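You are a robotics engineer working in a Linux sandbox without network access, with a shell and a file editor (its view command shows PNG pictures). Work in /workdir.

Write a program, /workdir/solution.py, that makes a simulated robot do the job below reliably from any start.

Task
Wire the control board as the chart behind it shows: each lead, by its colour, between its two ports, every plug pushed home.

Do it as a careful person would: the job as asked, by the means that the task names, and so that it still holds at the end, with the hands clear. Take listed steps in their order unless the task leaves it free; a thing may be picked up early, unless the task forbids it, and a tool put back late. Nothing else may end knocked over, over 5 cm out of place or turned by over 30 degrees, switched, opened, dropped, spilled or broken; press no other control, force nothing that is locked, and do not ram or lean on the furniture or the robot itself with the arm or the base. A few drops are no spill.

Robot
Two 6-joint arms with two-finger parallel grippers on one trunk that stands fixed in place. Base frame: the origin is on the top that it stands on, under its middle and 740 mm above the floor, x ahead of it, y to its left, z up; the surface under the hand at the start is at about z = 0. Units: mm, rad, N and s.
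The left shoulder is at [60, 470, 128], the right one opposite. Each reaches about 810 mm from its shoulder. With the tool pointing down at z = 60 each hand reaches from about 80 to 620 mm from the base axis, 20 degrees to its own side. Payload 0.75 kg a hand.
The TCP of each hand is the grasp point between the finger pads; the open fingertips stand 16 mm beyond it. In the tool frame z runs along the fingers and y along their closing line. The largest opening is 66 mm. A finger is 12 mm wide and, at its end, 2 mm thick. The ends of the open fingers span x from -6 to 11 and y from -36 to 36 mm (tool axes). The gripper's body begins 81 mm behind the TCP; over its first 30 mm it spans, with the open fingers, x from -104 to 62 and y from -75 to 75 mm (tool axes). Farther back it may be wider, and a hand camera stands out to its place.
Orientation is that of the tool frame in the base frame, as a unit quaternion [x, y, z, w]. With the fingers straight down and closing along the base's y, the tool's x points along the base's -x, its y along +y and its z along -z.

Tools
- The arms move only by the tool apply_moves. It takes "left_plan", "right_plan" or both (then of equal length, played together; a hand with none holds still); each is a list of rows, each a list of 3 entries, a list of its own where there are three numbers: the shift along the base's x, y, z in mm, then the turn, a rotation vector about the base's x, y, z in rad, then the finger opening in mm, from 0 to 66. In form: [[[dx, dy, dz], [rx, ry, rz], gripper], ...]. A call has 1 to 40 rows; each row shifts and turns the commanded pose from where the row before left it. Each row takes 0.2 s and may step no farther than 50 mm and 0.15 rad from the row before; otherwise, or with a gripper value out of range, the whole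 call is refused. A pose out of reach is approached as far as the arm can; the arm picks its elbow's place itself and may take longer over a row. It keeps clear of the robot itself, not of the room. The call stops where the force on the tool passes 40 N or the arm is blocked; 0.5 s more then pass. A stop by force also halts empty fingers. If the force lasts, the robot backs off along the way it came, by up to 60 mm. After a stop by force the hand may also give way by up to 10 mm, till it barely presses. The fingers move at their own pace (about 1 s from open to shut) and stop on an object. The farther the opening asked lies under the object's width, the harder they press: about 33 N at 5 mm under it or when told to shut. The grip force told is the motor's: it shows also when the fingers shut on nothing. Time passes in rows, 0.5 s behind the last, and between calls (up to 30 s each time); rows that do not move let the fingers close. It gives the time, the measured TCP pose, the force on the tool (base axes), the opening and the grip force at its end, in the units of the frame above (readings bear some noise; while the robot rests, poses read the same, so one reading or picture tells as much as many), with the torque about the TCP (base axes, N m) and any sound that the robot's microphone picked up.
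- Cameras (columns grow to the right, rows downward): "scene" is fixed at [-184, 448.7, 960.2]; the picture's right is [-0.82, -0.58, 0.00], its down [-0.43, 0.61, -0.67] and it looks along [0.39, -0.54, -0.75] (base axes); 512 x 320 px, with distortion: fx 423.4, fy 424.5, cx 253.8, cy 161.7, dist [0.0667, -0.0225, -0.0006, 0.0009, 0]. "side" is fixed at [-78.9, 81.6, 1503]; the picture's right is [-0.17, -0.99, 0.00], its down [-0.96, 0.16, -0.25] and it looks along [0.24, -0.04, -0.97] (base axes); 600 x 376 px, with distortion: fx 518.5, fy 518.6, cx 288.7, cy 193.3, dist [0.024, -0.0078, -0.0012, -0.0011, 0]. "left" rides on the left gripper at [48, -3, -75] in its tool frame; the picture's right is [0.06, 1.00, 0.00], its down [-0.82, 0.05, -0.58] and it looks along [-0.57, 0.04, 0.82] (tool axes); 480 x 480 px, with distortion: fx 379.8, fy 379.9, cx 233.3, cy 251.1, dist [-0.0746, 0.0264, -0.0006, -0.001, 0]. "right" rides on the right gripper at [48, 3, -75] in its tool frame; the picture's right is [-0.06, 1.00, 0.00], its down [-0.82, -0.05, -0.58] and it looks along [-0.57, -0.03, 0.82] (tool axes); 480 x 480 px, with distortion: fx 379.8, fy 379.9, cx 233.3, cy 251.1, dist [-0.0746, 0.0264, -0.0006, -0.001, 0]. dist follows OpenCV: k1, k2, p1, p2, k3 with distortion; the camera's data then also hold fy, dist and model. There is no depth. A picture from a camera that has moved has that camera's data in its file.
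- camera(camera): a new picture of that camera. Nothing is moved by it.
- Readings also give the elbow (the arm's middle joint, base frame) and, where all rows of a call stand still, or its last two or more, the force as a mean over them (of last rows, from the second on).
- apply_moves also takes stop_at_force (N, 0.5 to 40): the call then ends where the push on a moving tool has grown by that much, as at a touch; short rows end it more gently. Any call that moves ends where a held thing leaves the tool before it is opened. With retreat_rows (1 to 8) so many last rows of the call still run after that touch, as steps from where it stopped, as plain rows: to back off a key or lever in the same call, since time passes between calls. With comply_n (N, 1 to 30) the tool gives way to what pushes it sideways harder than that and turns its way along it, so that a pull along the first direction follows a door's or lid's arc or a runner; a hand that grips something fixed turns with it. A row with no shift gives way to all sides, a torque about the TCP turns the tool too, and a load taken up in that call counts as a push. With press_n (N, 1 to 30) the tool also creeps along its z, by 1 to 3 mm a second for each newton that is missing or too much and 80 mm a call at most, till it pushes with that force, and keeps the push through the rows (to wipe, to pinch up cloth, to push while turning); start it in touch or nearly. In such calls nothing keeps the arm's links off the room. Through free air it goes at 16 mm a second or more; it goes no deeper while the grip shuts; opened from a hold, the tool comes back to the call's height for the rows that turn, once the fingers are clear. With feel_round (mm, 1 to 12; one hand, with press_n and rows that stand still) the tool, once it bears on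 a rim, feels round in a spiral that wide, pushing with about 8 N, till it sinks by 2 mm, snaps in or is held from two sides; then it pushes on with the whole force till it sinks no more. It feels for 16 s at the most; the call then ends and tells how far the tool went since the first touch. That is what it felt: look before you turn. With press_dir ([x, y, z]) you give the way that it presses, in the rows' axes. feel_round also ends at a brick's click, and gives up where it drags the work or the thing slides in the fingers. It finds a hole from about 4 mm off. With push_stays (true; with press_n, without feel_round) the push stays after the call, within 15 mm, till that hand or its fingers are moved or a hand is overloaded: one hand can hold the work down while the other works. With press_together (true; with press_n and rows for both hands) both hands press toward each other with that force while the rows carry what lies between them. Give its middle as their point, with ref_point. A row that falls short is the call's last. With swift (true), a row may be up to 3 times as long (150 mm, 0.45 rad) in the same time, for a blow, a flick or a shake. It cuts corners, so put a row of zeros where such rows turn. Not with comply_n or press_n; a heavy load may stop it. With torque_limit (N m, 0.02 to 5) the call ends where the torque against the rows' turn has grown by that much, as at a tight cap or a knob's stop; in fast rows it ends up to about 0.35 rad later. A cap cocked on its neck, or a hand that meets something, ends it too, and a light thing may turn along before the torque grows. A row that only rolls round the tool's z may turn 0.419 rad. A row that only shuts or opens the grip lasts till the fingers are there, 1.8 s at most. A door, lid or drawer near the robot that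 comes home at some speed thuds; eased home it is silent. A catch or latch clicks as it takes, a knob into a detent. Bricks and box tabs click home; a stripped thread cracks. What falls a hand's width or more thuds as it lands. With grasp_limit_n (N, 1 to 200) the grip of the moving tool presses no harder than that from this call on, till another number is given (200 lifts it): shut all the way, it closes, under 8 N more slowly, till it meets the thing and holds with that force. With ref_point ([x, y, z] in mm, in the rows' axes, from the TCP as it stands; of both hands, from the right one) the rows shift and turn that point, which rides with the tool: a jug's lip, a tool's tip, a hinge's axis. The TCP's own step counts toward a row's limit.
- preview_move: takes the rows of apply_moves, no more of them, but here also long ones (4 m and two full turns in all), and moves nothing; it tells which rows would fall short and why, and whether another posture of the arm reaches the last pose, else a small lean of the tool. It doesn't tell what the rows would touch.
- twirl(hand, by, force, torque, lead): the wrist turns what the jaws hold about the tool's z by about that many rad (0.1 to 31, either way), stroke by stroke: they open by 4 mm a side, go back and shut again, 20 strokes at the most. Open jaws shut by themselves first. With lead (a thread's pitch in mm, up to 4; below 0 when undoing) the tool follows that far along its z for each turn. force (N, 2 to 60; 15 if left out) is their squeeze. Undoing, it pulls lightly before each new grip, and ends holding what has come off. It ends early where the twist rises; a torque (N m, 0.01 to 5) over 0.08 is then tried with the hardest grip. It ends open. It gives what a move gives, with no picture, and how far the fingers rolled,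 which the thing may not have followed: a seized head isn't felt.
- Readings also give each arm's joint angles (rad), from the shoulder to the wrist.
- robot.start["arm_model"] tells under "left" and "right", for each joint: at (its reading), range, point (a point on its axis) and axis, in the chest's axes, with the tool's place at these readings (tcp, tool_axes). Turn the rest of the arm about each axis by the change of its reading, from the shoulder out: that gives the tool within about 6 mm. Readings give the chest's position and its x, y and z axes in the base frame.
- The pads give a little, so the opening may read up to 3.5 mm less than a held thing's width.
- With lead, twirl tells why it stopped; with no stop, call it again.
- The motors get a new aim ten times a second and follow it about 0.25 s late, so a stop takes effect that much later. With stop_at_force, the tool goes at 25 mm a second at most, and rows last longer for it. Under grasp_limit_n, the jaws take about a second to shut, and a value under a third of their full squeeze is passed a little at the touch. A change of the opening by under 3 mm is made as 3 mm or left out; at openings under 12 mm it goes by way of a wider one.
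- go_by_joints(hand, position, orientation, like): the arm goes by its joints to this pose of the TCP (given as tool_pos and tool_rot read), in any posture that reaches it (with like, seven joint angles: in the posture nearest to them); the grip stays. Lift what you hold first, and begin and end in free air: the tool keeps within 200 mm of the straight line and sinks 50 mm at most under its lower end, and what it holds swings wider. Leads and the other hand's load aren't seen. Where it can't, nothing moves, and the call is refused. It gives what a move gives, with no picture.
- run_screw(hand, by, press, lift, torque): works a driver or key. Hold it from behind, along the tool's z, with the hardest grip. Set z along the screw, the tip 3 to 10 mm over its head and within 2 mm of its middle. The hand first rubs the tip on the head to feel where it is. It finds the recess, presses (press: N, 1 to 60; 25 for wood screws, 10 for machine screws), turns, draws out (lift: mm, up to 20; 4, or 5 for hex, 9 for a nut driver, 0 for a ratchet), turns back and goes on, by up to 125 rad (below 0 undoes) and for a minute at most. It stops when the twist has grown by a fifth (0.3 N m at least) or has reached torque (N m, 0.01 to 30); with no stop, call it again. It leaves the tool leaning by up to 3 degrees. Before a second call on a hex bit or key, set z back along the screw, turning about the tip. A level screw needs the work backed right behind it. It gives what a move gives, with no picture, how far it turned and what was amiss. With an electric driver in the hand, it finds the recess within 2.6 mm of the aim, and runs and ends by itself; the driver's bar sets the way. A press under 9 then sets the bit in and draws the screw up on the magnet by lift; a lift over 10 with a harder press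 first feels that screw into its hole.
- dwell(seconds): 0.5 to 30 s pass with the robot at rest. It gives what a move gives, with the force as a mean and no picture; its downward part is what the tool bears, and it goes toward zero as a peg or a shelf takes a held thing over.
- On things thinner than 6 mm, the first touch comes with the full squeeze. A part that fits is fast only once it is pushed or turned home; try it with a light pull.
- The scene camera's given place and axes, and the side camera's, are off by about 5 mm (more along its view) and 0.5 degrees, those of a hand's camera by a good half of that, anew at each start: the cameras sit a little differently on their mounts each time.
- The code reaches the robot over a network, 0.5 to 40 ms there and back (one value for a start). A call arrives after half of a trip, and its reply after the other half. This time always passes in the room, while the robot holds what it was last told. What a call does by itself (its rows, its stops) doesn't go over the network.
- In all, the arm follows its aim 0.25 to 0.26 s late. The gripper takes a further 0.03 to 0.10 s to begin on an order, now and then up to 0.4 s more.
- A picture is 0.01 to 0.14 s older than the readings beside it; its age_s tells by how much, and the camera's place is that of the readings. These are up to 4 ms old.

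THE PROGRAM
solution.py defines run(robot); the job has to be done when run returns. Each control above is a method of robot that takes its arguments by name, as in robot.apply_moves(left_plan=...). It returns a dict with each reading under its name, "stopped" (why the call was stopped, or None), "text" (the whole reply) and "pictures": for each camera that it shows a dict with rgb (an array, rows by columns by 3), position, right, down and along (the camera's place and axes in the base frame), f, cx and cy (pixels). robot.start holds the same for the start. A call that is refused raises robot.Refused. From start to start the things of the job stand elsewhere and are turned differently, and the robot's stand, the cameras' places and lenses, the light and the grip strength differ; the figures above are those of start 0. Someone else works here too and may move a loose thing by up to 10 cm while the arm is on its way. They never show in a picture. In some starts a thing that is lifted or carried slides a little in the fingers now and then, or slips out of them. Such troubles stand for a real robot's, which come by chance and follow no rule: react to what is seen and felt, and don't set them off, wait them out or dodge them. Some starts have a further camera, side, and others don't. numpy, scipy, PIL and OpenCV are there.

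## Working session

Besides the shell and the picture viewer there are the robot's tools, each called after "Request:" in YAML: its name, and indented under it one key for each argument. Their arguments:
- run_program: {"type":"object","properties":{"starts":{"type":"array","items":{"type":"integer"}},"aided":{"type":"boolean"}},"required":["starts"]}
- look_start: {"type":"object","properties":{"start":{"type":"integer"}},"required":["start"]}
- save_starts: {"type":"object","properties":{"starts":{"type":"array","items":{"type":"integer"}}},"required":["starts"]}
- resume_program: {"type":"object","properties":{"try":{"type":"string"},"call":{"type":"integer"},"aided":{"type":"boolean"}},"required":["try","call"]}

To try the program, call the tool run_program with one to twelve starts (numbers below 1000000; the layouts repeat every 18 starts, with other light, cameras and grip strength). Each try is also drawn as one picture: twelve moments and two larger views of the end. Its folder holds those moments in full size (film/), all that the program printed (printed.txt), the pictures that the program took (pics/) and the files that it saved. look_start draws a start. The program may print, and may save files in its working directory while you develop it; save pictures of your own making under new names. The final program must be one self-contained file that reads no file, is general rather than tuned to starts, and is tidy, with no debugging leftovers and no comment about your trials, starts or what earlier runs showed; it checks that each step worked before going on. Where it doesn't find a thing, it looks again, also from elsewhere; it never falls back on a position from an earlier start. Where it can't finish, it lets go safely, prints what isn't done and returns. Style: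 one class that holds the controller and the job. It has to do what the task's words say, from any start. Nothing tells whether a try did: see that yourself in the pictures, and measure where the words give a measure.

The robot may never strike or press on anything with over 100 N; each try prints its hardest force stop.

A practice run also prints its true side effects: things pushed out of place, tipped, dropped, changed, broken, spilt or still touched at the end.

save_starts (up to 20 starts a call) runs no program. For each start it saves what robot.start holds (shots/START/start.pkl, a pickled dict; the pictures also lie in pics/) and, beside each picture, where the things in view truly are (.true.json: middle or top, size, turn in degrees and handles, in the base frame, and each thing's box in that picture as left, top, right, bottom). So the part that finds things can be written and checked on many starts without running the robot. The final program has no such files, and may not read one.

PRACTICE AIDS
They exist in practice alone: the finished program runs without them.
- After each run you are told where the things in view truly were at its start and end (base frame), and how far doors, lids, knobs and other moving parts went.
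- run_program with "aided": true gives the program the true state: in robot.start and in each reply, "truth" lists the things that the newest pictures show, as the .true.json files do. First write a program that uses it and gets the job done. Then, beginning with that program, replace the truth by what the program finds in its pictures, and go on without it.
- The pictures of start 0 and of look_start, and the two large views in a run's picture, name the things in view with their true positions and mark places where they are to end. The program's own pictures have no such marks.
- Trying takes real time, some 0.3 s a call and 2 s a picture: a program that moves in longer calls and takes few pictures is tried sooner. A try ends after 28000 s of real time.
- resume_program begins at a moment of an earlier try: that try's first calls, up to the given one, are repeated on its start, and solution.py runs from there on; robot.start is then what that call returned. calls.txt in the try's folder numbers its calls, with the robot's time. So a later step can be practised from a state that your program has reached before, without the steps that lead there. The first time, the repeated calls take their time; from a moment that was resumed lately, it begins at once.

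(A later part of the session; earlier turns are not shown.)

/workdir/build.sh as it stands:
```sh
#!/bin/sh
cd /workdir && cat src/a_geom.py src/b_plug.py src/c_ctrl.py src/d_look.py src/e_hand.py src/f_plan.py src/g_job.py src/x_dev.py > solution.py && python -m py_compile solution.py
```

View /workdir/v/a.png

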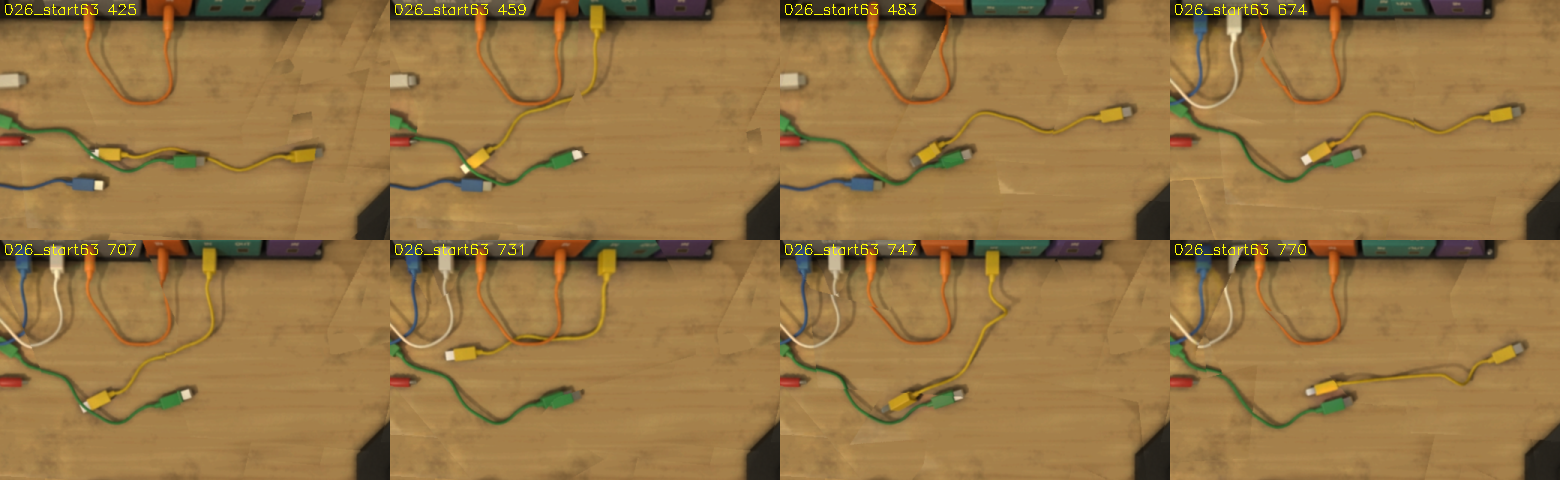

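```bash
cd /workdir && ./build.sh && wc -l src/*.py solution.py && cat src/g_job.py
```

```text
   466 src/a_geom.py
   356 src/b_plug.py
   221 src/c_ctrl.py
   187 src/d_look.py
    47 src/e1.py
    17 src/e10.py
    41 src/e11.py
    12 src/e12.py
    21 src/e13.py
    13 src/e14.py
    21 src/e15.py
    23 src/e2.py
    25 src/e3.py
    72 src/e4.py
    57 src/e5.py
    14 src/e6.py
    61 src/e7.py
    40 src/e8.py
    20 src/e9.py
   281 src/e_hand.py
   273 src/f_plan.py
   163 src/g_job.py
    49 src/h_resume.py
    49 src/x_dev.py
  1996 solution.py
  4525 total

    # ------------------------------------------------------------------------ the job

    def wire(self, colour, hand, plug, slew, port, stations, tail):
        """Takes a plug, carries it to its port and pushes it home."""
        grip = usual_grip(colour)
        self.tried[colour].append((hand, slewed(plug, slew) @ grip))
        view = self.hover(hand, slewed(plug, slew) @ grip)
        if view is None:
            return
        self.take_stock()
        plug = next((T for T in self.loose[colour] if apart(T, plug) < 25 and T[:, 0] @ plug[:, 0] > 0.9), plug)
        seen = self.see_lying(view, colour, plug, 5)
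        if seen is None or finger_room(self.room(colour), slewed(seen, slew) @ grip, girth(colour)[0]) < 2.5:
            say('  not takeable', seen is None)  #D
            return
        held = self.pick(hand, colour, seen, slew)
        stations = [T @ grip for T in [raised(slewed(lying(seen, colour), slew), 3), *stations]]
        if held is None or not sits_well(held, colour):
            self.tried[colour].append((HANDS[hand == "left"], stations[0]))
            self.put_back(hand, stations[:1])
            return
        self.stale |= self.extent(colour)
        if self.go(hand, *stations[1:]) and self.insert(hand, colour, held, port):
            self.let_go(hand)
            self.plugged[port] = colour
            self.stale |= around(body_middle(tail), 60) | around(self.socket(port, 90)[:3, 3], 40)
            self.secure(hand, port)
        else:
            self.put_back(hand, stations)

    def shift(self, colour, hand, hold, size, grip, stations, goal):
        """Takes a lead by a plug or by its cable, and lays that end down elsewhere."""
        self.tried[colour] += [("shift", hold @ grip), ("goal", goal)]
        if self.hover(hand, hold @ grip) is None:
            return
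        self.take_stock()
        across = np.arange(-size[0] / 2 - 8, size[0] / 2 + 8.1, 0.5)
        profile = read_map(self.likes[colour], apply(hold, grid((-4, 0, 4), across, [0]))).reshape(3, -1).mean(0)
        target = hold @ pose(shift=(0, profile @ across / max(profile.sum(), 1), 0)) @ grip
        if profile.sum() < size[0] or finger_room(self.room(colour), target, size[0]) < 2.5:
            say('  no cable', profile.sum())  #D
            return
        self.grip[hand] = size[0] + 9
        if all(self.settle(hand, raised(target, over), tries) for over, tries in ((18, 1), (7, 1), (0, 3))):
            opening = self.set_grip(hand, 0)
            say('  pinched', opening)  #D
            if opening < 1.2:
                self.set_grip(hand, size[0] + 9)
                self.settle(hand, raised(target, -2), 2)
                opening = self.set_grip(hand, 0)
                say('  pinched', opening)  #D
            if opening < size[0] + 2:
                self.stale |= self.extent(colour) | around(goal[:3, 3], 60)
                self.lay_down(hand, [T @ grip for T in stations], raised(target, 3), 1.5 if size[0] > THICK else 6)
        self.let_go(hand)

    def unplug(self, colour, hand, hold, size, grip, stations, goal):
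        """Draws the wired plug of a half-wired lead out again, and lays the lead down elsewhere."""
        port = self.other_end(colour, None)[1]
        self.tried[colour].append(("goal", goal))
        if self.see_plugged(hand, port) is None:
            self.strike(port)
            return
        self.grip[hand] = size[0] + 9
        if all(self.settle(hand, raised(hold @ grip, over), 2) for over in (18, 0)) and self.close_on(hand, size[0]):
            self.latched.discard(port)
            drawn = self.go(hand, stations[0] @ grip, pace=6, rest=1)
            say('  drawn', drawn, self.reply[hand + '_gripper_width'])  #D
            if drawn and self.holds(hand):
                self.popped = False
                self.strike(port)
                self.stale |= self.extent(colour) | around(goal[:3, 3], 60)
                self.lay_down(hand, [T @ grip for T in stations[1:]], stations[1] @ grip, 1.5)
        self.let_go(hand)

    def advance(self, colour, may_shift):
        """One step on with a lead: a plug into its port if that can well be done, else into a better place."""
        self.look_for(colour)
        room, loops = self.room(colour), self.loops()
        say('LEAD', colour, [degs(offset(inverse(self.board()) @ T))[[0, 1, 5]] for T in self.loose[colour]], 't', self.reply['t']); dump(self)  #D
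        cost, wiring = self.cheapest(self.wirings(colour, room, loops), self.can_wire)
        if may_shift and cost > DETOUR + 30:
            other_cost, shifting = self.cheapest(self.shifts(colour, room, loops), self.can_shift)
            if other_cost + DETOUR < cost:
                say(' SHIFT', round(other_cost), shifting[1], shifting[3][0], cost, apply(inverse(self.board()), [shifting[2][:3, 3], shifting[5][-1][:3, 3], shifting[6][:3, 3]])[:, :2].ravel(), np.degrees(heading(shifting[6])))  #D
                self.shift(*shifting)
                return
        if cost < (np.inf if may_shift else 2 * DETOUR):
            say(' WIRE', round(cost), wiring[1], wiring[4], round(wiring[3] / DEG), apply(inverse(self.board()), [T[:3, 3] for T in [wiring[2]] + wiring[5][4:-4] + [wiring[6]]])[:, :2].ravel())  #D
            self.wire(*wiring)
        else: say(' NO WAY')  #D

    def work_on(self, colour):
        """Wires one lead. If it gets stuck halfway, it is taken out again, lest other leads be wired across it."""
        for free, steps in ((2, 4), (1, 5)):
            for step in range(1, steps + 1):
                if len(self.free_ports(colour)) == free:
                    self.advance(colour, step < steps)
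                if self.popped:
                    self.check_all()
        if len(self.free_ports(colour)) == 1:
            self.look_for(colour)
            _, towing = self.cheapest(self.tows(colour, self.room(colour), self.loops()), self.can_shift)
            say('LEAD', colour, [degs(offset(inverse(self.board()) @ T))[[0, 1, 5]] for T in self.loose[colour]], 't', self.reply['t']); dump(self)  #D
            say(' SHIFT', round(min(_, 9999)), towing and towing[1], 'UNPLUG', towing and apply(inverse(self.board()), towing[6][:3, 3])[:2])  #D
            if towing is not None:
                self.unplug(*towing)

    def wire_all(self):
        """Works on each open lead in turn; one that makes no headway waits till the others have had theirs."""
        turns = dict.fromkeys(self.chart, 0)
        while waiting := [colour for colour in self.chart if self.free_ports(colour) and turns[colour] < 3]:
            self.survey(self.stale)
            self.take_stock()
            for colour in waiting:
                if not self.loose[colour]:
                    self.look_for(colour)
            say('ORDER', {c: round(self.urgency(c)) for c in waiting})  #D
            colour = min(waiting, key=lambda each: (turns[each], self.urgency(each)))
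            turns[colour] += 1
            self.work_on(colour)

    def check_all(self):
        """Looks at each plug once more and pushes home what has come loose; gives the leads that aren't done."""
        home, popped, before = set(), self.popped, (self.snaps, len(self.plugged))
        self.popped = False
        for port in sorted(self.plugged):
            hand = self.nearer_hand(self.socket(port)[:3, 3])
            if self.travel(hand, raised(self.socket(port) @ usual_grip(self.plugged[port]), 45), 90, 0) and self.secure(hand, port):
                home.add(port)
        if self.popped or (popped and before == (self.snaps, len(self.plugged))):
            self.latched.clear()
        return [colour for colour, ports in self.chart.items() if not set(ports) <= home & self.latched]

    def prepare(self):
        """Finds the board, calibrates the arms and reads the chart; gives what went wrong, if anything."""
        for hand in HANDS:
            self.park(hand)
        first = self.find_board()
        if first is None:
            return "the board wasn't found"
        for hand in (first, HANDS[first == "left"]):
            if not self.calibrate(hand) and not self.calibrate(hand):
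                return f"the {hand} hand's camera couldn't make out the board"
        self.lay_out_bench()
        return None if self.read_chart() else "the chart couldn't be read"

    def run(self):
        trouble = self.prepare()
        if trouble is None:
            self.survey(self.strip(330, 420))
            for _ in range(3):
                self.wire_all()
                undone = self.check_all()
                if not undone:
                    break
            else:
                trouble = "leads not wired or not home: " + ", ".join(undone)
        for hand in (self.busy, HANDS[self.busy == "left"]):
            self.let_go(hand)
            self.park(hand)
        print("All leads are wired." if trouble is None else "Not done: " + trouble)
```

```bash
cd /workdir && cat src/f_plan.py
```

```text
    # ------------------------------------------------------------------------ taking stock

    def free_ports(self, colour):
        return [port for port in self.chart[colour] if port not in self.plugged]

    def take_stock(self):
        """Reads the leads and their loose plugs off the map."""
        field = self.bench & self.strip(450, 500)
        self.likes = {colour: (likeness(self.tone, colour) * field).astype(np.float32) for colour in LEADS}
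        self.likes["white"] *= ~widened(self.likes["blue"] > 0.5, 2.5)
        for colour, ports in self.chart.items():
            ends, self.loose[colour] = [self.socket(port) for port in ports if port in self.plugged], []
            for plug in spot_plugs(self.likes[colour], LEADS[colour][0]) if len(ends) < 2 else []:
                if not ends or (len(ends) == 1 and 50 < apart(plug, ends[0]) < CABLE + 2 * BODY + 25):
                    ends.append(plug)
                    self.loose[colour].append(plug)

    def extent(self, colour):
        """The cells of the map that a lead with a loose plug covers, and those next to them."""
        labels = cv2.connectedComponents(np.uint8(widened(self.likes[colour] > 0.4, 10)))[1]
        own = [labels[around(body_middle(plug), 3)].max() for plug in self.loose[colour]]
        return widened(np.isin(labels, own) & (labels > 0), 10)

    def look_for(self, colour):
        """Looks where a lead should be, and ever farther round that, till all its loose plugs are found."""
        near = self.extent(colour) & ~self.stale
        for wanted in (near, widened(near | self.extent(colour) | self.stale, 110), self.strip(400, 480)):
            self.survey(wanted)
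            self.take_stock()
            if len(self.loose[colour]) == len(self.free_ports(colour)):
                break

    def loops(self):
        """The cells of the map that the wired leads hang over or enclose."""
        cells = np.zeros(self.bench.shape, np.float32)
        for colour, ports in self.chart.items():
            if not self.free_ports(colour):
                left, right = (PORTS[port][0] for port in ports)
                radius, depth = max((left - right) / 2 + 10, 48), 168 - 0.37 * (left - right)
                ends = map_pixels(apply(self.board(), [(x, (left + right) / 2, 0) for x in (0, radius - depth)]))
                cv2.line(cells, *np.int32(ends).tolist(), 1.0, int(2 * radius))
        return cells

    def other_leads(self, colour):
        """The cells of the map that are taken by all but this lead."""
        cells = np.max([like for each, like in self.likes.items() if each != colour], 0) > 0.45
        cells &= ~widened(self.likes[colour] > 0.5, 1.5)
        for each, plugs in self.loose.items():
            for plug in plugs:
                nose = apply(plug, (nose_length(each) / 2, 0, 0))
                cells = cells & ~around(nose, 10) if each == colour else cells | around(nose, 6)
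        return cells

    def room(self, colour):
        """How far each cell of the map is from all that is in the way of this lead."""
        return room_from(self.other_leads(colour) | ~(self.bench & self.strip(450, 500)))

    def cable(self, colour, plug, length):
        """Points along a lying plug and so much of its cable, one to each STEP."""
        return np.array([*apply(plug, grid(np.arange(-STEP, -BODY, -STEP), [0], [0])),
                         *(T[:3, 3] for T in follow_cable(self.likes[colour], plug, length))])

    def covered(self, colour, points, others):
        """Which of these points of a lead have one of the others lying over them."""
        above = np.max([read_map(self.likes[each], points) for each in others] + [np.zeros(len(points))], 0) > 0.5
        return above & (read_map(self.likes[colour], points) < 0.4)

    def caught(self, colour, plug):
        """How far behind a plug's front its cable last runs under a wired lead; 0 if it doesn't."""
        points = self.cable(colour, plug, 140)
        middles = (points[1:] + points[:-1]) / 2
        wired = [each for each in self.chart if not self.free_ports(each)]
        under = self.covered(colour, points[1:], wired) | self.covered(colour, middles, wired)
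        return STEP * (2 + np.flatnonzero(under).max()) if under.any() else 0

    def urgency(self, colour):
        """Lowest for the lead to go on with: one half wired, else one that lies on top and near the board."""
        if len(self.free_ports(colour)) == 1 or not self.loose[colour]:
            return 0
        points = np.vstack([self.cable(colour, plug, CABLE / 2) for plug in self.loose[colour]])
        covered = self.covered(colour, points, [each for each in self.chart if each != colour and self.free_ports(each)])
        return 40 * min(covered.sum(), 3) - np.mean(apply(inverse(self.board()), points)[:, 0])

    # ------------------------------------------------------------------------ planning

    def clear_of_board(self, target, width):
        """Whether fingers that open round a thing of this width stay off the modules and the plugs in them."""
        hand = inverse(self.board()) @ target
        flare = apply(hand, grid((-16, 20), np.array([-1, 1]) * (width / 2 + 29.5), [-32]))
        x, y, _ = apply(hand, grid((-8, 4, 16), np.linspace(-1, 1, 7) * (width / 2 + 18), [-12])).T
        return (np.all((flare[:, 0] < -1) | (np.abs(flare[:, 1]) > BOARD_END))
                and not any(np.any((x > -BODY - BOOT) & (np.abs(y - PORTS[port][0]) < 9)) for port in self.plugged))

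    def on_bench(self, point):
        return read_map(self.bench.view(np.uint8), point + grid((-12, 12), (-12, 12), [0])).all()

    def cornered(self, point):
        """By how much a place is too near a shoulder for the hands to work there."""
        return max(200 - min(np.linalg.norm(self.arm[hand]["point"][0][:2] - point[:2]) for hand in HANDS), 0)

    def may_lie(self, T):
        """Whether a place is on the open bench before the board."""
        x, y, _ = apply(inverse(self.board()), T[:3, 3])
        return x < -50 and abs(y) < BOARD_END + 40 and T[0, 3] > 70 and self.on_bench(T[:3, 3]) and self.cornered(T[:3, 3]) < 25

    def can_turn(self, hand, start, end, turn):
        """Whether the arm reaches two poses, and its wrist can turn from one to the other by about so much."""
        first = self.reaches(hand, start)
        last = None if first is None else self.reaches(hand, end)
        if last is None or min(first[2], last[2]) < 0.75:
            return False
        return abs((last[5] - last[0] - first[5] + first[0]) * (1 if hand == "left" else -1) - turn) < np.pi

    def feasible(self, hand, poses):
        """Whether the arm can come down to the first of these poses, go through them all and rise again."""
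        poses = [raised(poses[0], 50), *poses, raised(poses[-1], 50)]
        q = self.reaches(hand, poses[0])
        return q is not None and self.route(hand, poses[1:], poses[0], q, 60) is not None

    def other_end(self, colour, plug):
        """The pose of a lead's other plug, and its port if it is plugged in."""
        for port in self.chart[colour]:
            if port in self.plugged:
                return self.socket(port), port
        others = [other for other in self.loose[colour] if other is not plug]
        return others[0] if others else bent(plug, 0, CABLE + BODY), None

    def turn_home(self, plug, other, port, taken):
        """The turn that points a plug at its port without winding up the cable; taken is the other plug's port."""
        way = wrap(bearing(other[:3, 3], plug[:3, 3]) - self.state[3])
        if taken is not None:
            way = wrap(way - np.pi) + (np.pi if port < taken else -np.pi)
        return -way - wrap(heading(plug) - self.state[3] - way)

    def carriers(self, colour, plug, port, turn):
        """The hands that can take a lying plug and bring it to a port, each with the least slew that it needs."""
        grip, found = usual_grip(colour), []
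        for hand in HANDS:
            if self.reaches(hand, self.socket(port) @ grip) is None:
                continue
            for slew in np.array([0, 12, 24]) * np.sign(turn) * DEG:
                target = slewed(plug, slew) @ grip
                if (self.clear_of_board(target, girth(colour)[0])
                        and self.can_turn(hand, target, self.socket(port) @ grip, turn - slew)):
                    found.append((hand, slew))
                    break
        return found

    def awkwardness(self, colour, plug, other, taken, ports, room, loops, weight=1):
        """What speaks against leaving a loose plug in a place; weight is that of its lying badly for the hands."""
        body = apply(plug, [(0, 0, 0), MIDDLE, (-BODY, 0, 0)])
        cost = 1.5 * max(30 - read_map(room, body).min(), 0) + 100 * read_map(loops, body).max() + 2.5 * self.cornered(body[1])
        turns = {port: self.turn_home(plug, other, port, taken) for port in ports}
        slews = [abs(slew) for port in ports for _, slew in self.carriers(colour, plug, port, turns[port])]
        return cost + 12 * min(map(abs, turns.values())) + weight * min(slews + [50 * DEG]) / DEG + 60 * (not self.may_lie(plug))

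    def repeats(self, colour, kind, T, within):
        """How often this kind of thing was tried with a lead at about this place."""
        return sum(each == kind and apart(T, before) < within for each, before in self.tried[colour])

    def hindrance(self, colour, room, target, width, kind):
        """What speaks against a grip: too little room for the fingers, and that it was tried before."""
        clearance = finger_room(room, target, width)
        again = (60 if kind == "shift" else 120) * self.repeats(colour, kind, target, 12)
        return np.inf if clearance < 2.5 else 40 * max(6 - clearance, 0) + again

    def wirings(self, colour, room, loops):
        """Ways to bring a loose plug to a port, as costs and the arguments of wire()."""
        grip, free = usual_grip(colour), self.free_ports(colour)
        for plug, port in itertools.product(self.loose[colour], free):
            other, taken = self.other_end(colour, plug)
            turn = self.turn_home(plug, other, port, taken)
            hands = self.carriers(colour, plug, port, turn)
            start = np.r_[plug[:2, 3], CARRY]
            end = self.socket(port, nose_length(colour) + 35, CARRY - PORT_Z)[:3, 3]
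            aside = apply(inverse(self.board()), start)[1]
            tugs = [apply(self.board(), (x, np.clip(aside + y, -340, 340), CARRY))
                    for x in (-200, -290) for y in (-150, -75, 0, 75, 150)] if taken is None else []
            for stops in [[]] + [[tug] for tug in tugs if self.on_bench(tug)] if hands else []:
                points = np.array([start, *stops, end])
                cost = 0.04 * np.linalg.norm(np.diff(points, axis=0), axis=1).sum()
                if taken is None:
                    dragged, tangle = trail([*points, self.socket(port, 40)[:3, 3]], body_middle(other), loops)
                    tail = hanging(self.socket(port), dragged, 0.87)
                    crossed = np.sin(bearing(other[:3, 3], start) - self.state[3]) * (1 if port == free[1] else -1)
                    cost += tangle + 120 * max(crossed, 0)
                    cost += self.awkwardness(colour, tail, self.socket(port), port, [sum(free) - port], room, loops)
                else:
                    tail = other
                    cost += 60 * read_map(loops, start)[0] + 400 * (self.caught(colour, plug) > 0) + 12 * abs(turn)
                for hand, slew in hands:
                    stations = [flat(*start, heading(plug) + slew)]
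                    stations += [T for stop in stops for T in glide(stations[0], stop, 0)]
                    stations += glide(stations[-1], end, turn - slew)
                    stretch = np.linalg.norm(self.arm[hand]["point"][0][:2] - points[[0, -1], :2], axis=1) @ (0.02, 0.05)
                    extra = self.hindrance(colour, room, slewed(plug, slew) @ grip, girth(colour)[0], hand)
                    yield cost + stretch + extra + abs(slew) / DEG, (colour, hand, plug, slew, port, stations, tail)

    def holds_on(self, colour, plug, room, loops):
        """Ways to take hold of a loose plug or of the cable behind it.

        Gives, by its distance from the plug's front, each hold's pose and size and its grips as cost, pose and hand.
        """
        holds = [(BODY / 2, plug @ pose(shift=MIDDLE), girth(colour))]
        holds += [(BODY + STEP * (k + 1), T, (THICK, THICK))
                  for k, T in enumerate(follow_cable(self.likes[colour], plug, 132)) if k >= 5 and k % 3 == 2]
        found, caught = [], self.caught(colour, plug)
        for back, hold, size in holds:
            grips = []
            for flip, tilt in grid((0, np.pi), (0, 20, -20)):
                grip = flat(0, 0, 0, flip) @ grip_on(size, 5, LEAN, tilt * DEG)
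                cost = self.hindrance(colour, room, hold @ grip, size[0], "shift") + abs(tilt) + flip
                cost += 0.4 * back + 1.5 * max(back - 110, 0) + 100 * read_map(loops, hold[:3, 3])[0] + 300 * (back < caught)
                if cost < np.inf and self.clear_of_board(hold @ grip, size[0]):
                    grips += [(cost, grip, hand) for hand in HANDS if self.reaches(hand, hold @ grip) is not None]
            if grips and read_map(self.likes[colour], hold[:3, 3])[0] > 0.4:
                found.append((back, hold, size, grips))
        return sorted(found, key=lambda each: min(grip[0] for grip in each[3]))[:5]

    def shifts(self, colour, room, loops):
        """Ways to lay a loose plug in a better place, by its body or its cable, as costs and the arguments of shift()."""
        for plug in self.loose[colour]:
            other, taken = self.other_end(colour, plug)
            for back, hold, size, grips in self.holds_on(colour, plug, room, loops):
                for cost, place in places_round(other, CABLE + BODY - back, taken is not None):
                    place = flat(*place[:2, 3], hold[2, 3], heading(place))
                    goal = place @ inverse(hold) @ plug
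                    goal = goal if taken is None else hanging(other, goal[:3, 3], 0.95)
                    change = np.linalg.norm(gap(plug, goal) * [1, 1, 1, 70, 70, 70])
                    if change < 25 or not self.may_lie(place) or not self.may_lie(goal):
                        continue
                    cost += 0.05 * change + 60 * read_map(loops, place[:3, 3])[0] + 40 * self.repeats(colour, "goal", goal, 20)
                    cost += self.awkwardness(colour, goal, other, taken, self.free_ports(colour), room, loops, 4 if back < BODY else 1.5)
                    if taken is None:
                        dragged, tangle = trail([plug[:3, 3], goal[:3, 3]], body_middle(other), loops)
                        cost += tangle + 2.5 * self.cornered(dragged) + 4 * max(back - 80, 0)
                    stations = [raised(hold, LIFT)]
                    stations += glide(stations[0], raised(place, LIFT)[:3, 3], wrap(heading(place) - heading(hold)))
                    for extra, grip, hand in grips:
                        yield cost + extra, (colour, hand, hold, size, grip, stations, goal)

    def tows(self, colour, room, loops):
        """Ways to tow a half-wired lead onto the open bench by its wired plug, as costs and the arguments of unplug()."""
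        (hold, port), size = self.other_end(colour, None), girth(colour)
        tail = body_middle((self.loose[colour] or [bent(hold, 0, CABLE + BODY)])[0])
        out = [self.socket(port, nose_length(colour) + 35, up) for up in (0, CARRY - PORT_Z)]
        for place in apply(self.board(), grid(np.arange(-290, -120, 40), np.arange(-360, 361, 40), [size[1] / 2])):
            span, way = np.linalg.norm(place - tail), bearing(tail, place)
            dragged, tangle = trail([place, place], tail, loops)
            goal, other = flat(*place, way), flat(*(dragged if span > TRAIL else tail), way + np.pi)
            if span < CABLE or not self.may_lie(goal):
                continue
            cost = tangle + max(TRAIL + 100 - span, 0) + 40 * self.repeats(colour, "goal", goal, 50)
            cost += sum(self.awkwardness(colour, *ends, None, self.chart[colour], room, loops) for ends in ((goal, other), (other, goal)))
            stations = out + glide(out[1], raised(goal, LIFT)[:3, 3], wrap(way - heading(hold)))
            for hand in HANDS:
                yield cost, (colour, hand, hold, size, usual_grip(colour), stations, goal)

    def can_wire(self, colour, hand, plug, slew, port, stations, _):
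        path = [slewed(plug, slew), *stations, self.socket(port, 40), self.socket(port)]
        return self.feasible(hand, [T @ usual_grip(colour) for T in path])

    def can_shift(self, _, hand, hold, size, grip, stations, __):
        place = raised(stations[-1], -LIFT)
        return (self.clear_of_board(place @ grip, size[0])
                and self.can_turn(hand, hold @ grip, place @ grip, wrap(heading(place) - heading(hold)))
                and self.feasible(hand, [T @ grip for T in [hold, *stations, place]]))

    def cheapest(self, ways, possible):
        """The cheapest of the ways that the arms can go, as its cost and arguments."""
        ways = sorted((way for way in ways if way[0] < np.inf), key=lambda way: way[0])
        return next((way for way in ways if possible(*way[1])), (np.inf, None))
```

```bash
cd /workdir && cat src/e_hand.py
```

```text
    # ------------------------------------------------------------------------ seeing a plug from close by

    def see_lying(self, view, colour, plug, doubt):
        """A lying plug's pose from a close picture, or None; doubt is how far it may be from where it was."""
        height = girth(colour)[1]
        expected = inverse(view["eye"]) @ plug
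        steps = np.linspace(-1, 1, 11)
        guess, _ = search_plug(view, expected, colour, grid([0], [0], steps[1::2] * 2 * doubt * DEG),
                               grid(np.linspace(-2, 2, 21) * doubt, steps * doubt * 0.6, [0]))
        loose, share = fit_plug(view, guess, colour, spread(3, 3, 4, 8, 6, 4), guess)
        seen = view["eye"] @ loose
        middle, eye = body_middle(seen), view["eye"][:3, 3]
        say('   lying', round(share, 2), np.r_[middle[2] - height / 2, np.degrees(np.arcsin(seen[2, :2]))], (inverse(plug) @ seen)[:2, 3]); note(plug=loose, col=colour, stage='lying')  #D
        if abs(middle[2] - height / 2) < 2.5 and abs(seen[2, 0]) < 0.08:
            middle = eye + (middle - eye) * (eye[2] - height / 2) / (eye[2] - middle[2])
            level = inverse(view["eye"]) @ flat(*middle, heading(seen)) @ pose(shift=-MIDDLE)
            seen = view["eye"] @ fit_plug(view, level, colour, spread(3, 3, 0.3, 0.3, 0.3, 4), level)[0]
        return seen if share > 0.45 else None

    def see_held(self, view, colour, held):
        """The held plug's pose in the hand's frame, or None where the picture doesn't show it there."""
        mount = self.mount[view["hand"]]
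        expected = inverse(mount) @ held
        guess, _ = search_plug(view, expected, colour, grid([0], np.arange(-16, 17, 2) * DEG, [0]),
                               grid([-1, 0, 1], [0], [-0.5, 0, 0.5]))
        seen, share = fit_plug(view, expected, colour, about_pads(spread(1, 0.3, 0.4, 0.7, 5, 0.7)), guess)
        if share < 0.75:
            guess, _ = search_plug(view, expected, colour, grid([0], np.arange(-36, 37, 4) * DEG, [0]),
                                   grid(np.arange(-10, 10.1, 0.8), [0], np.arange(-7, 4.1, 1.2)))
            slipped, more = fit_plug(view, guess, colour, spread(3, 0.3, 2, 0.7, 5, 0.7), guess)
            slip = offset(inverse(expected) @ slipped)
            if more > share + 0.1 + 0.02 * np.linalg.norm(slip[:3]) + 0.01 * abs(slip[4]) / DEG:
                seen, share = slipped, more
        say('   held', round(share, 2), degs(offset(inverse(expected) @ seen))); note(plug=seen, col=colour, stage='held')  #D
        return mount @ seen if share > 0.4 else None

    def see_plugged(self, hand, port):
        """How far the plug in a port stands out from being home, or None where there is no such plug."""
        colour, best = self.plugged[port], (0.25, None)
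        for aside in (0, 20, -20):
            self.grip[hand] = 30
            target = raised(self.socket(port) @ flat(0, 0, 0, aside * DEG) @ usual_grip(colour), 45)
            if not self.travel(hand, target, height=0):
                continue
            view = dict(self.snap(hand), plugged=True)
            if not self.register(view) and not self.register(view, coarse=True):
                continue
            expected = inverse(view["eye"]) @ self.socket(port)
            guess, _ = search_plug(view, expected, colour, np.zeros((1, 3)), grid(np.arange(-11, 2, 0.7), *[(-1, 0, 1)] * 2))
            seen, share = fit_plug(view, expected, colour, spread(6, 0.5, 0.3, 1, 1.5, 1.5), guess)
            if share < 0.3:
                guess, _ = search_plug(view, expected, colour, grid([0], (-8, 0, 8), (-12, -6, 0, 6, 12)) * DEG,
                                       grid(np.arange(-9, 0), np.arange(-4, 4.1), [0]))
                skewed, more = fit_plug(view, guess, colour, spread(2, 1, 1, 6, 3, 3), guess)
                if more > 0.6:
                    seen, share = skewed, more
            say('   plugged', port, round(share, 2), degs(offset(inverse(expected) @ seen))); note(plug=seen, col=colour, stage='plugged')  #D
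            if share > best[0]:
                best = (share, -(inverse(expected) @ seen)[0, 3])
            if share > 0.45:
                break
        return best[1]

    # ------------------------------------------------------------------------ taking and putting down

    def hover(self, hand, target):
        """Enters a picture from a little above a grip into the map."""
        self.grip[hand] = 40
        if not self.travel(hand, raised(target, 50), rest=2):
            return None
        view = self.snap(hand)
        self.forget()
        self.chart_bench(view, 1.2)
        return view

    def settle(self, hand, target, tries):
        """Goes to a pose nearby and corrects what friction leaves; False if the hand comes down on something."""
        for _ in range(tries):
            moved = self.go(hand, target, pace=10, rest=1)
            miss = gap(target, self.hand_pose(hand))[:3]
            if not moved or (miss[2] > 3.2 and self.reply[hand + "_force"][2] > 8):
                say('   blocked', miss, self.reply[hand + '_force'])  #D
                return False
            if np.linalg.norm(miss) < 0.8:
                break
        return True

    def let_go(self, hand):
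        """Takes the load off the fingers, opens them and rises."""
        if self.grip[hand] == 0:
            self.follow(hand, [self.q[hand]])
            self.set_grip(hand, 26)
        self.rise(hand, 80)

    def close_on(self, hand, width):
        """Shuts the fingers, and once more if they stop on a plug's edges; says whether they hold it across this width."""
        opening = self.set_grip(hand, 0)
        if width - 0.5 < opening < width + 6:
            self.set_grip(hand, opening + 4)
            opening = self.set_grip(hand, 0)
        say('   gripped', opening)  #D
        return width - 2.7 < opening < width + 1

    def rolled(self, hand, colour):
        """Whether the shut fingers have a square plug by its narrow faces or by its edges."""
        (width, height), opening = girth(colour), self.reply[hand + "_gripper_width"]
        return width > height and (abs(opening - height + 1.1) < 1.3 or width + 1 < opening < width + 6)

    def tip_over(self, hand, colour, plug):
        """Lifts a loose lead's plug that is held by its narrow faces, rolls it and lets it slide off flat."""
        grip, start = usual_grip(colour), raised(plug, 36)
        roll = 55 * DEG * (-1) ** sum(kind == "rolled" for kind, _ in self.tried[colour])
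        places = grid((0, 40, 80, 120), (0, 30, -30, 60, -60, 90, -90), (1, -1))
        for back, yaw, way in sorted(places, key=lambda place: place[0] + abs(place[1]) + 100 * (place[2] < 0)):
            place = pose(shift=-back * self.board()[:3, 0]) @ start @ flat(0, 0, 0, yaw * DEG)
            end = place @ pose((way * roll, 0, 0)) @ grip
            path = [start @ grip, place @ grip, end, end @ pose(shift=(0, 0, -45))]
            x, _, z = apply(inverse(self.board()) @ end, grid((-104, 62), (-75, 75), (-81, -200))).T
            if np.all((x < -45) | (z > TOP + 12)) and self.feasible(hand, path) and self.go(hand, *path[:3], pace=15):
                self.set_grip(hand, 56)
                self.go(hand, path[3], raised(path[1], 50))
                say('   tipped', round(way * roll / DEG), back, yaw)  #D
                return

    def stretch(self, hand, colour, plug, port):
        """Draws the cable from a port straight by the held plug and lays that down, so that it can untwist."""
        grip, root = usual_grip(colour), self.socket(port) @ flat(-BODY - BOOT, 0, 0, np.pi)
        now = wrap(bearing(root[:3, 3], plug[:3, 3]) - heading(root))
        for swing in sorted(np.arange(-70, 71, 10) * DEG, key=lambda swing: abs(swing - 0.6 * now)):
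            slack, taut = (root @ flat(0, 0, 8, swing) @ pose(shift=(CABLE + BOOT + BODY + more, 0, 0)) for more in (-22, 4))
            stations = [flat(*plug[:2, 3], slack[2, 3], heading(plug))]
            stations += glide(stations[0], slack[:3, 3], wrap(heading(slack) - heading(plug)))
            path = [T @ grip for T in [*stations, taut, raised(lying(taut @ pose(shift=(-7, 0, 0)), colour), 8)]]
            if self.on_bench(taut[:3, 3]) and self.feasible(hand, path):
                ok = self.go(hand, *path[:-2], pace=18) and self.go(hand, path[-2], pace=5, rest=2)
                say('   tipped stretch', round(swing / DEG), ok, gap(path[-2], self.hand_pose(hand))[:3], self.reply[hand + '_force'])  #D
                if ok:
                    self.go(hand, path[-1], pace=10)
                return

    def pick(self, hand, colour, plug, slew):
        """Takes a lying plug by its sides and lifts it; gives its pose in the hand's frame, or None."""
        width = girth(colour)[0]
        self.grip[hand] = width + 9 + 15 * abs(slew)
        for over, tries in ((18, 1), (7, 1), (0, 3)):
            level, pitch = slewed(lying(plug, colour), slew), np.clip(np.arcsin(plug[2, 0]), -18 * DEG, 12 * DEG)
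            grip = grip_on(girth(colour), ALONG, LEAN + pitch)
            if abs(pitch) < 6 * DEG or self.reaches(hand, level @ grip) is None:
                grip = usual_grip(colour)
            if not self.settle(hand, raised(level @ grip, over), tries):
                return None
            if over != 7:
                seen = self.see_lying(self.snap(hand), colour, plug, 2.5)
                plug = plug if seen is None else seen
        shift = offset(grip @ inverse(self.hand_pose(hand)) @ slewed(plug, slew)) * [1, 0, 1, 0, 1, 0]
        if not self.close_on(hand, width):
            if self.rolled(hand, colour):
                self.tried[colour].append(("rolled", level))
                self.stale |= self.extent(colour)
                taken = self.other_end(colour, plug)[1]
                self.tip_over(hand, colour, level) if taken is None else self.stretch(hand, colour, level, taken)
                self.stale |= around(self.hand_pose(hand)[:3, 3], 80)
            return None
        self.go(hand, raised(self.hand_pose(hand), 30), rest=1)
        return self.see_held(self.snap(hand), colour, inverse(grip) @ nudge(shift))

    def put_back(self, hand, stations):
        """Carries what the hand still holds back along the stations, and lets go of it at the first."""
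        if self.holds(hand):
            nearest = np.argmin([np.linalg.norm(gap(self.hand_pose(hand), station)[:3]) for station in stations])
            self.go(hand, *stations[nearest::-1])
        self.let_go(hand)

    def lay_down(self, hand, stations, start, lowest):
        """Carries what the hand holds through the stations and lowers it; back to the start if it is caught on the way."""
        if not self.go(hand, *stations, pace=18):
            self.put_back(hand, [start, *stations])
            return
        for over in (15, lowest):
            self.settle(hand, raised(stations[-1], over - LIFT), 1)

    # ------------------------------------------------------------------------ plugging in

    def socket(self, port, out=0.0, up=0.0):
        """The pose of a plug that is home in a port, or so far before and above that."""
        return self.board() @ pose(shift=(-out, PORTS[port][0], PORT_Z + up))

    def nose_place(self, hand, nose, port):
        """Where a point of the hand is from a port's mouth, in the board's axes, and how the joints shift it."""
        T, J = forward(self.arm[hand], self.q[hand])
        mouth = inverse(self.socket(port))
        return apply(mouth @ self.hand_pose(hand), nose), mouth[:3, :3] @ (J[:3] + np.cross(J[3:].T, T[:3, :3] @ nose).T)

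    def line_up(self, hand, nose, port, place):
        """Short, fine moves of the nose till it is at the mouth; the wrist's joints, which move in jerks, stay as they are."""
        at, J = self.nose_place(hand, nose, port)
        for out, gain in ((2.5, 1.0),) + ((0.3, 0.7),) * 7:
            way = (place - at - [out, 0, 0]) * gain
            way[0] = max(way[0], -1.5)
            self.follow(hand, [self.q[hand] + np.r_[np.linalg.solve(J[:, :3], way), 0, 0, 0]], rest=1)
            at, J = self.nose_place(hand, nose, port)
            say('   crept', 0, at - place)  #D
            if at[0] > -1.3 and np.abs(at - place)[1:].max() < 0.8:
                break

    def push(self, hand, nose, port, length, place):
        """Pushes the nose along the port's axis with a growing force, till it snaps home or proves to be on the face.

        Gives how deep it went.
        """
        unloaded, lag = self.aim[hand] - self.slack[hand] - self.q[hand], self.slack[hand][:3]
        wrist, lift, snaps = self.aim[hand][3:], 0.0, self.snaps
        at, J = self.nose_place(hand, nose, port)
        for force in range(4, 29, 4):
            lift += 0.5 * (place[2] - at[2]) * (force > 4)
            way = np.clip(length + 0.7 - at[0], 0.5, 2.5), (place[1] - at[1]) * (at[0] < -0.8), place[2] - at[2] + lift
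            aim = np.r_[self.q[hand][:3] + unloaded[:3] + lag + np.linalg.solve(J[:, :3], way), wrist]
            aim += J[0] / 1000 * force / STIFFNESS
            free = self.send(hand, [(self.aim[hand] + aim) / 2, aim, aim])
            at, J = self.nose_place(hand, nose, port)
            say('   push', force, at, self.reply[hand + '_force'])  #D
            if free:
                self.slack[hand] = aim - self.q[hand] - unloaded
            if self.snaps > snaps:
                self.latched.add(port)
                return length
            if at[0] < 4 and np.abs(at - place)[1:].max() > 2.3:
                return 0
            if not free or (force >= 8 and at[0] < min(force / 4 - 1.2, 3)) or at[0] > length + 3:
                break
        return at[0]

    def insert(self, hand, colour, held, port):
        """Brings the held plug into a port; False if it sits badly in the fingers or finds no way in."""
        length = nose_length(colour)
        for aside, up in ((0, 0), (0, 0), (0, 0.9), (0, -0.9), (1, 0), (-1, 0), (0, 1.8), (0, -1.8)):
            if not self.go(hand, self.socket(port, length + 35, 5) @ inverse(held), pace=15, rest=1) and not self.holds(hand):
                return False
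            view = self.snap(hand)
            marks = self.register(view) or self.register(view, coarse=True)
            held = self.see_held(view, colour, held)
            if held is None or not sits_well(held, colour):
                return False
            if not marks or not all(self.go(hand, self.socket(port, length + out) @ inverse(held), pace=10, rest=rest)
                                    for out, rest in ((20, 0), (11, 1))):
                continue
            marks = self.register(self.snap(hand))
            say('   marks', marks)  #D
            nose, place = apply(held, (length, 0, 0)), np.array([0, aside, up])
            self.line_up(hand, nose, port, place)
            if self.push(hand, nose, port, length, place) > 3:
                return True
            self.go(hand, self.socket(port, length + 8) @ inverse(held), pace=12)
        return False

    def strike(self, port):
        """Notes that a port is empty again."""
        del self.plugged[port]
        self.latched.discard(port)
        self.stale |= around(self.socket(port, 80)[:3, 3], 100)

    def secure(self, hand, port):
        """Looks whether the plug in a port is home; if not, or if it wasn't heard to latch, pushes it on."""
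        colour = self.plugged[port]
        grip, length = grip_on(girth(colour), ALONG + 2), nose_length(colour)
        for tries_left in (3, 2, 1, 0):
            out = self.see_plugged(hand, port)
            if out is None:
                self.strike(port)
                return False
            home = out < 0.8 and port in self.latched
            if home or not tries_left:
                return home
            self.grip[hand] = girth(colour)[0] + 9
            if all(self.settle(hand, raised(self.socket(port, out) @ grip, over), 2) for over in (18, 0)):
                nose = apply(inverse(self.hand_pose(hand)) @ self.socket(port, out), (length, 0, 0))
                self.set_grip(hand, 0)
                if self.push(hand, nose, port, length, np.zeros(3)) > length - 0.5:
                    self.latched.add(port)
            self.let_go(hand)
```

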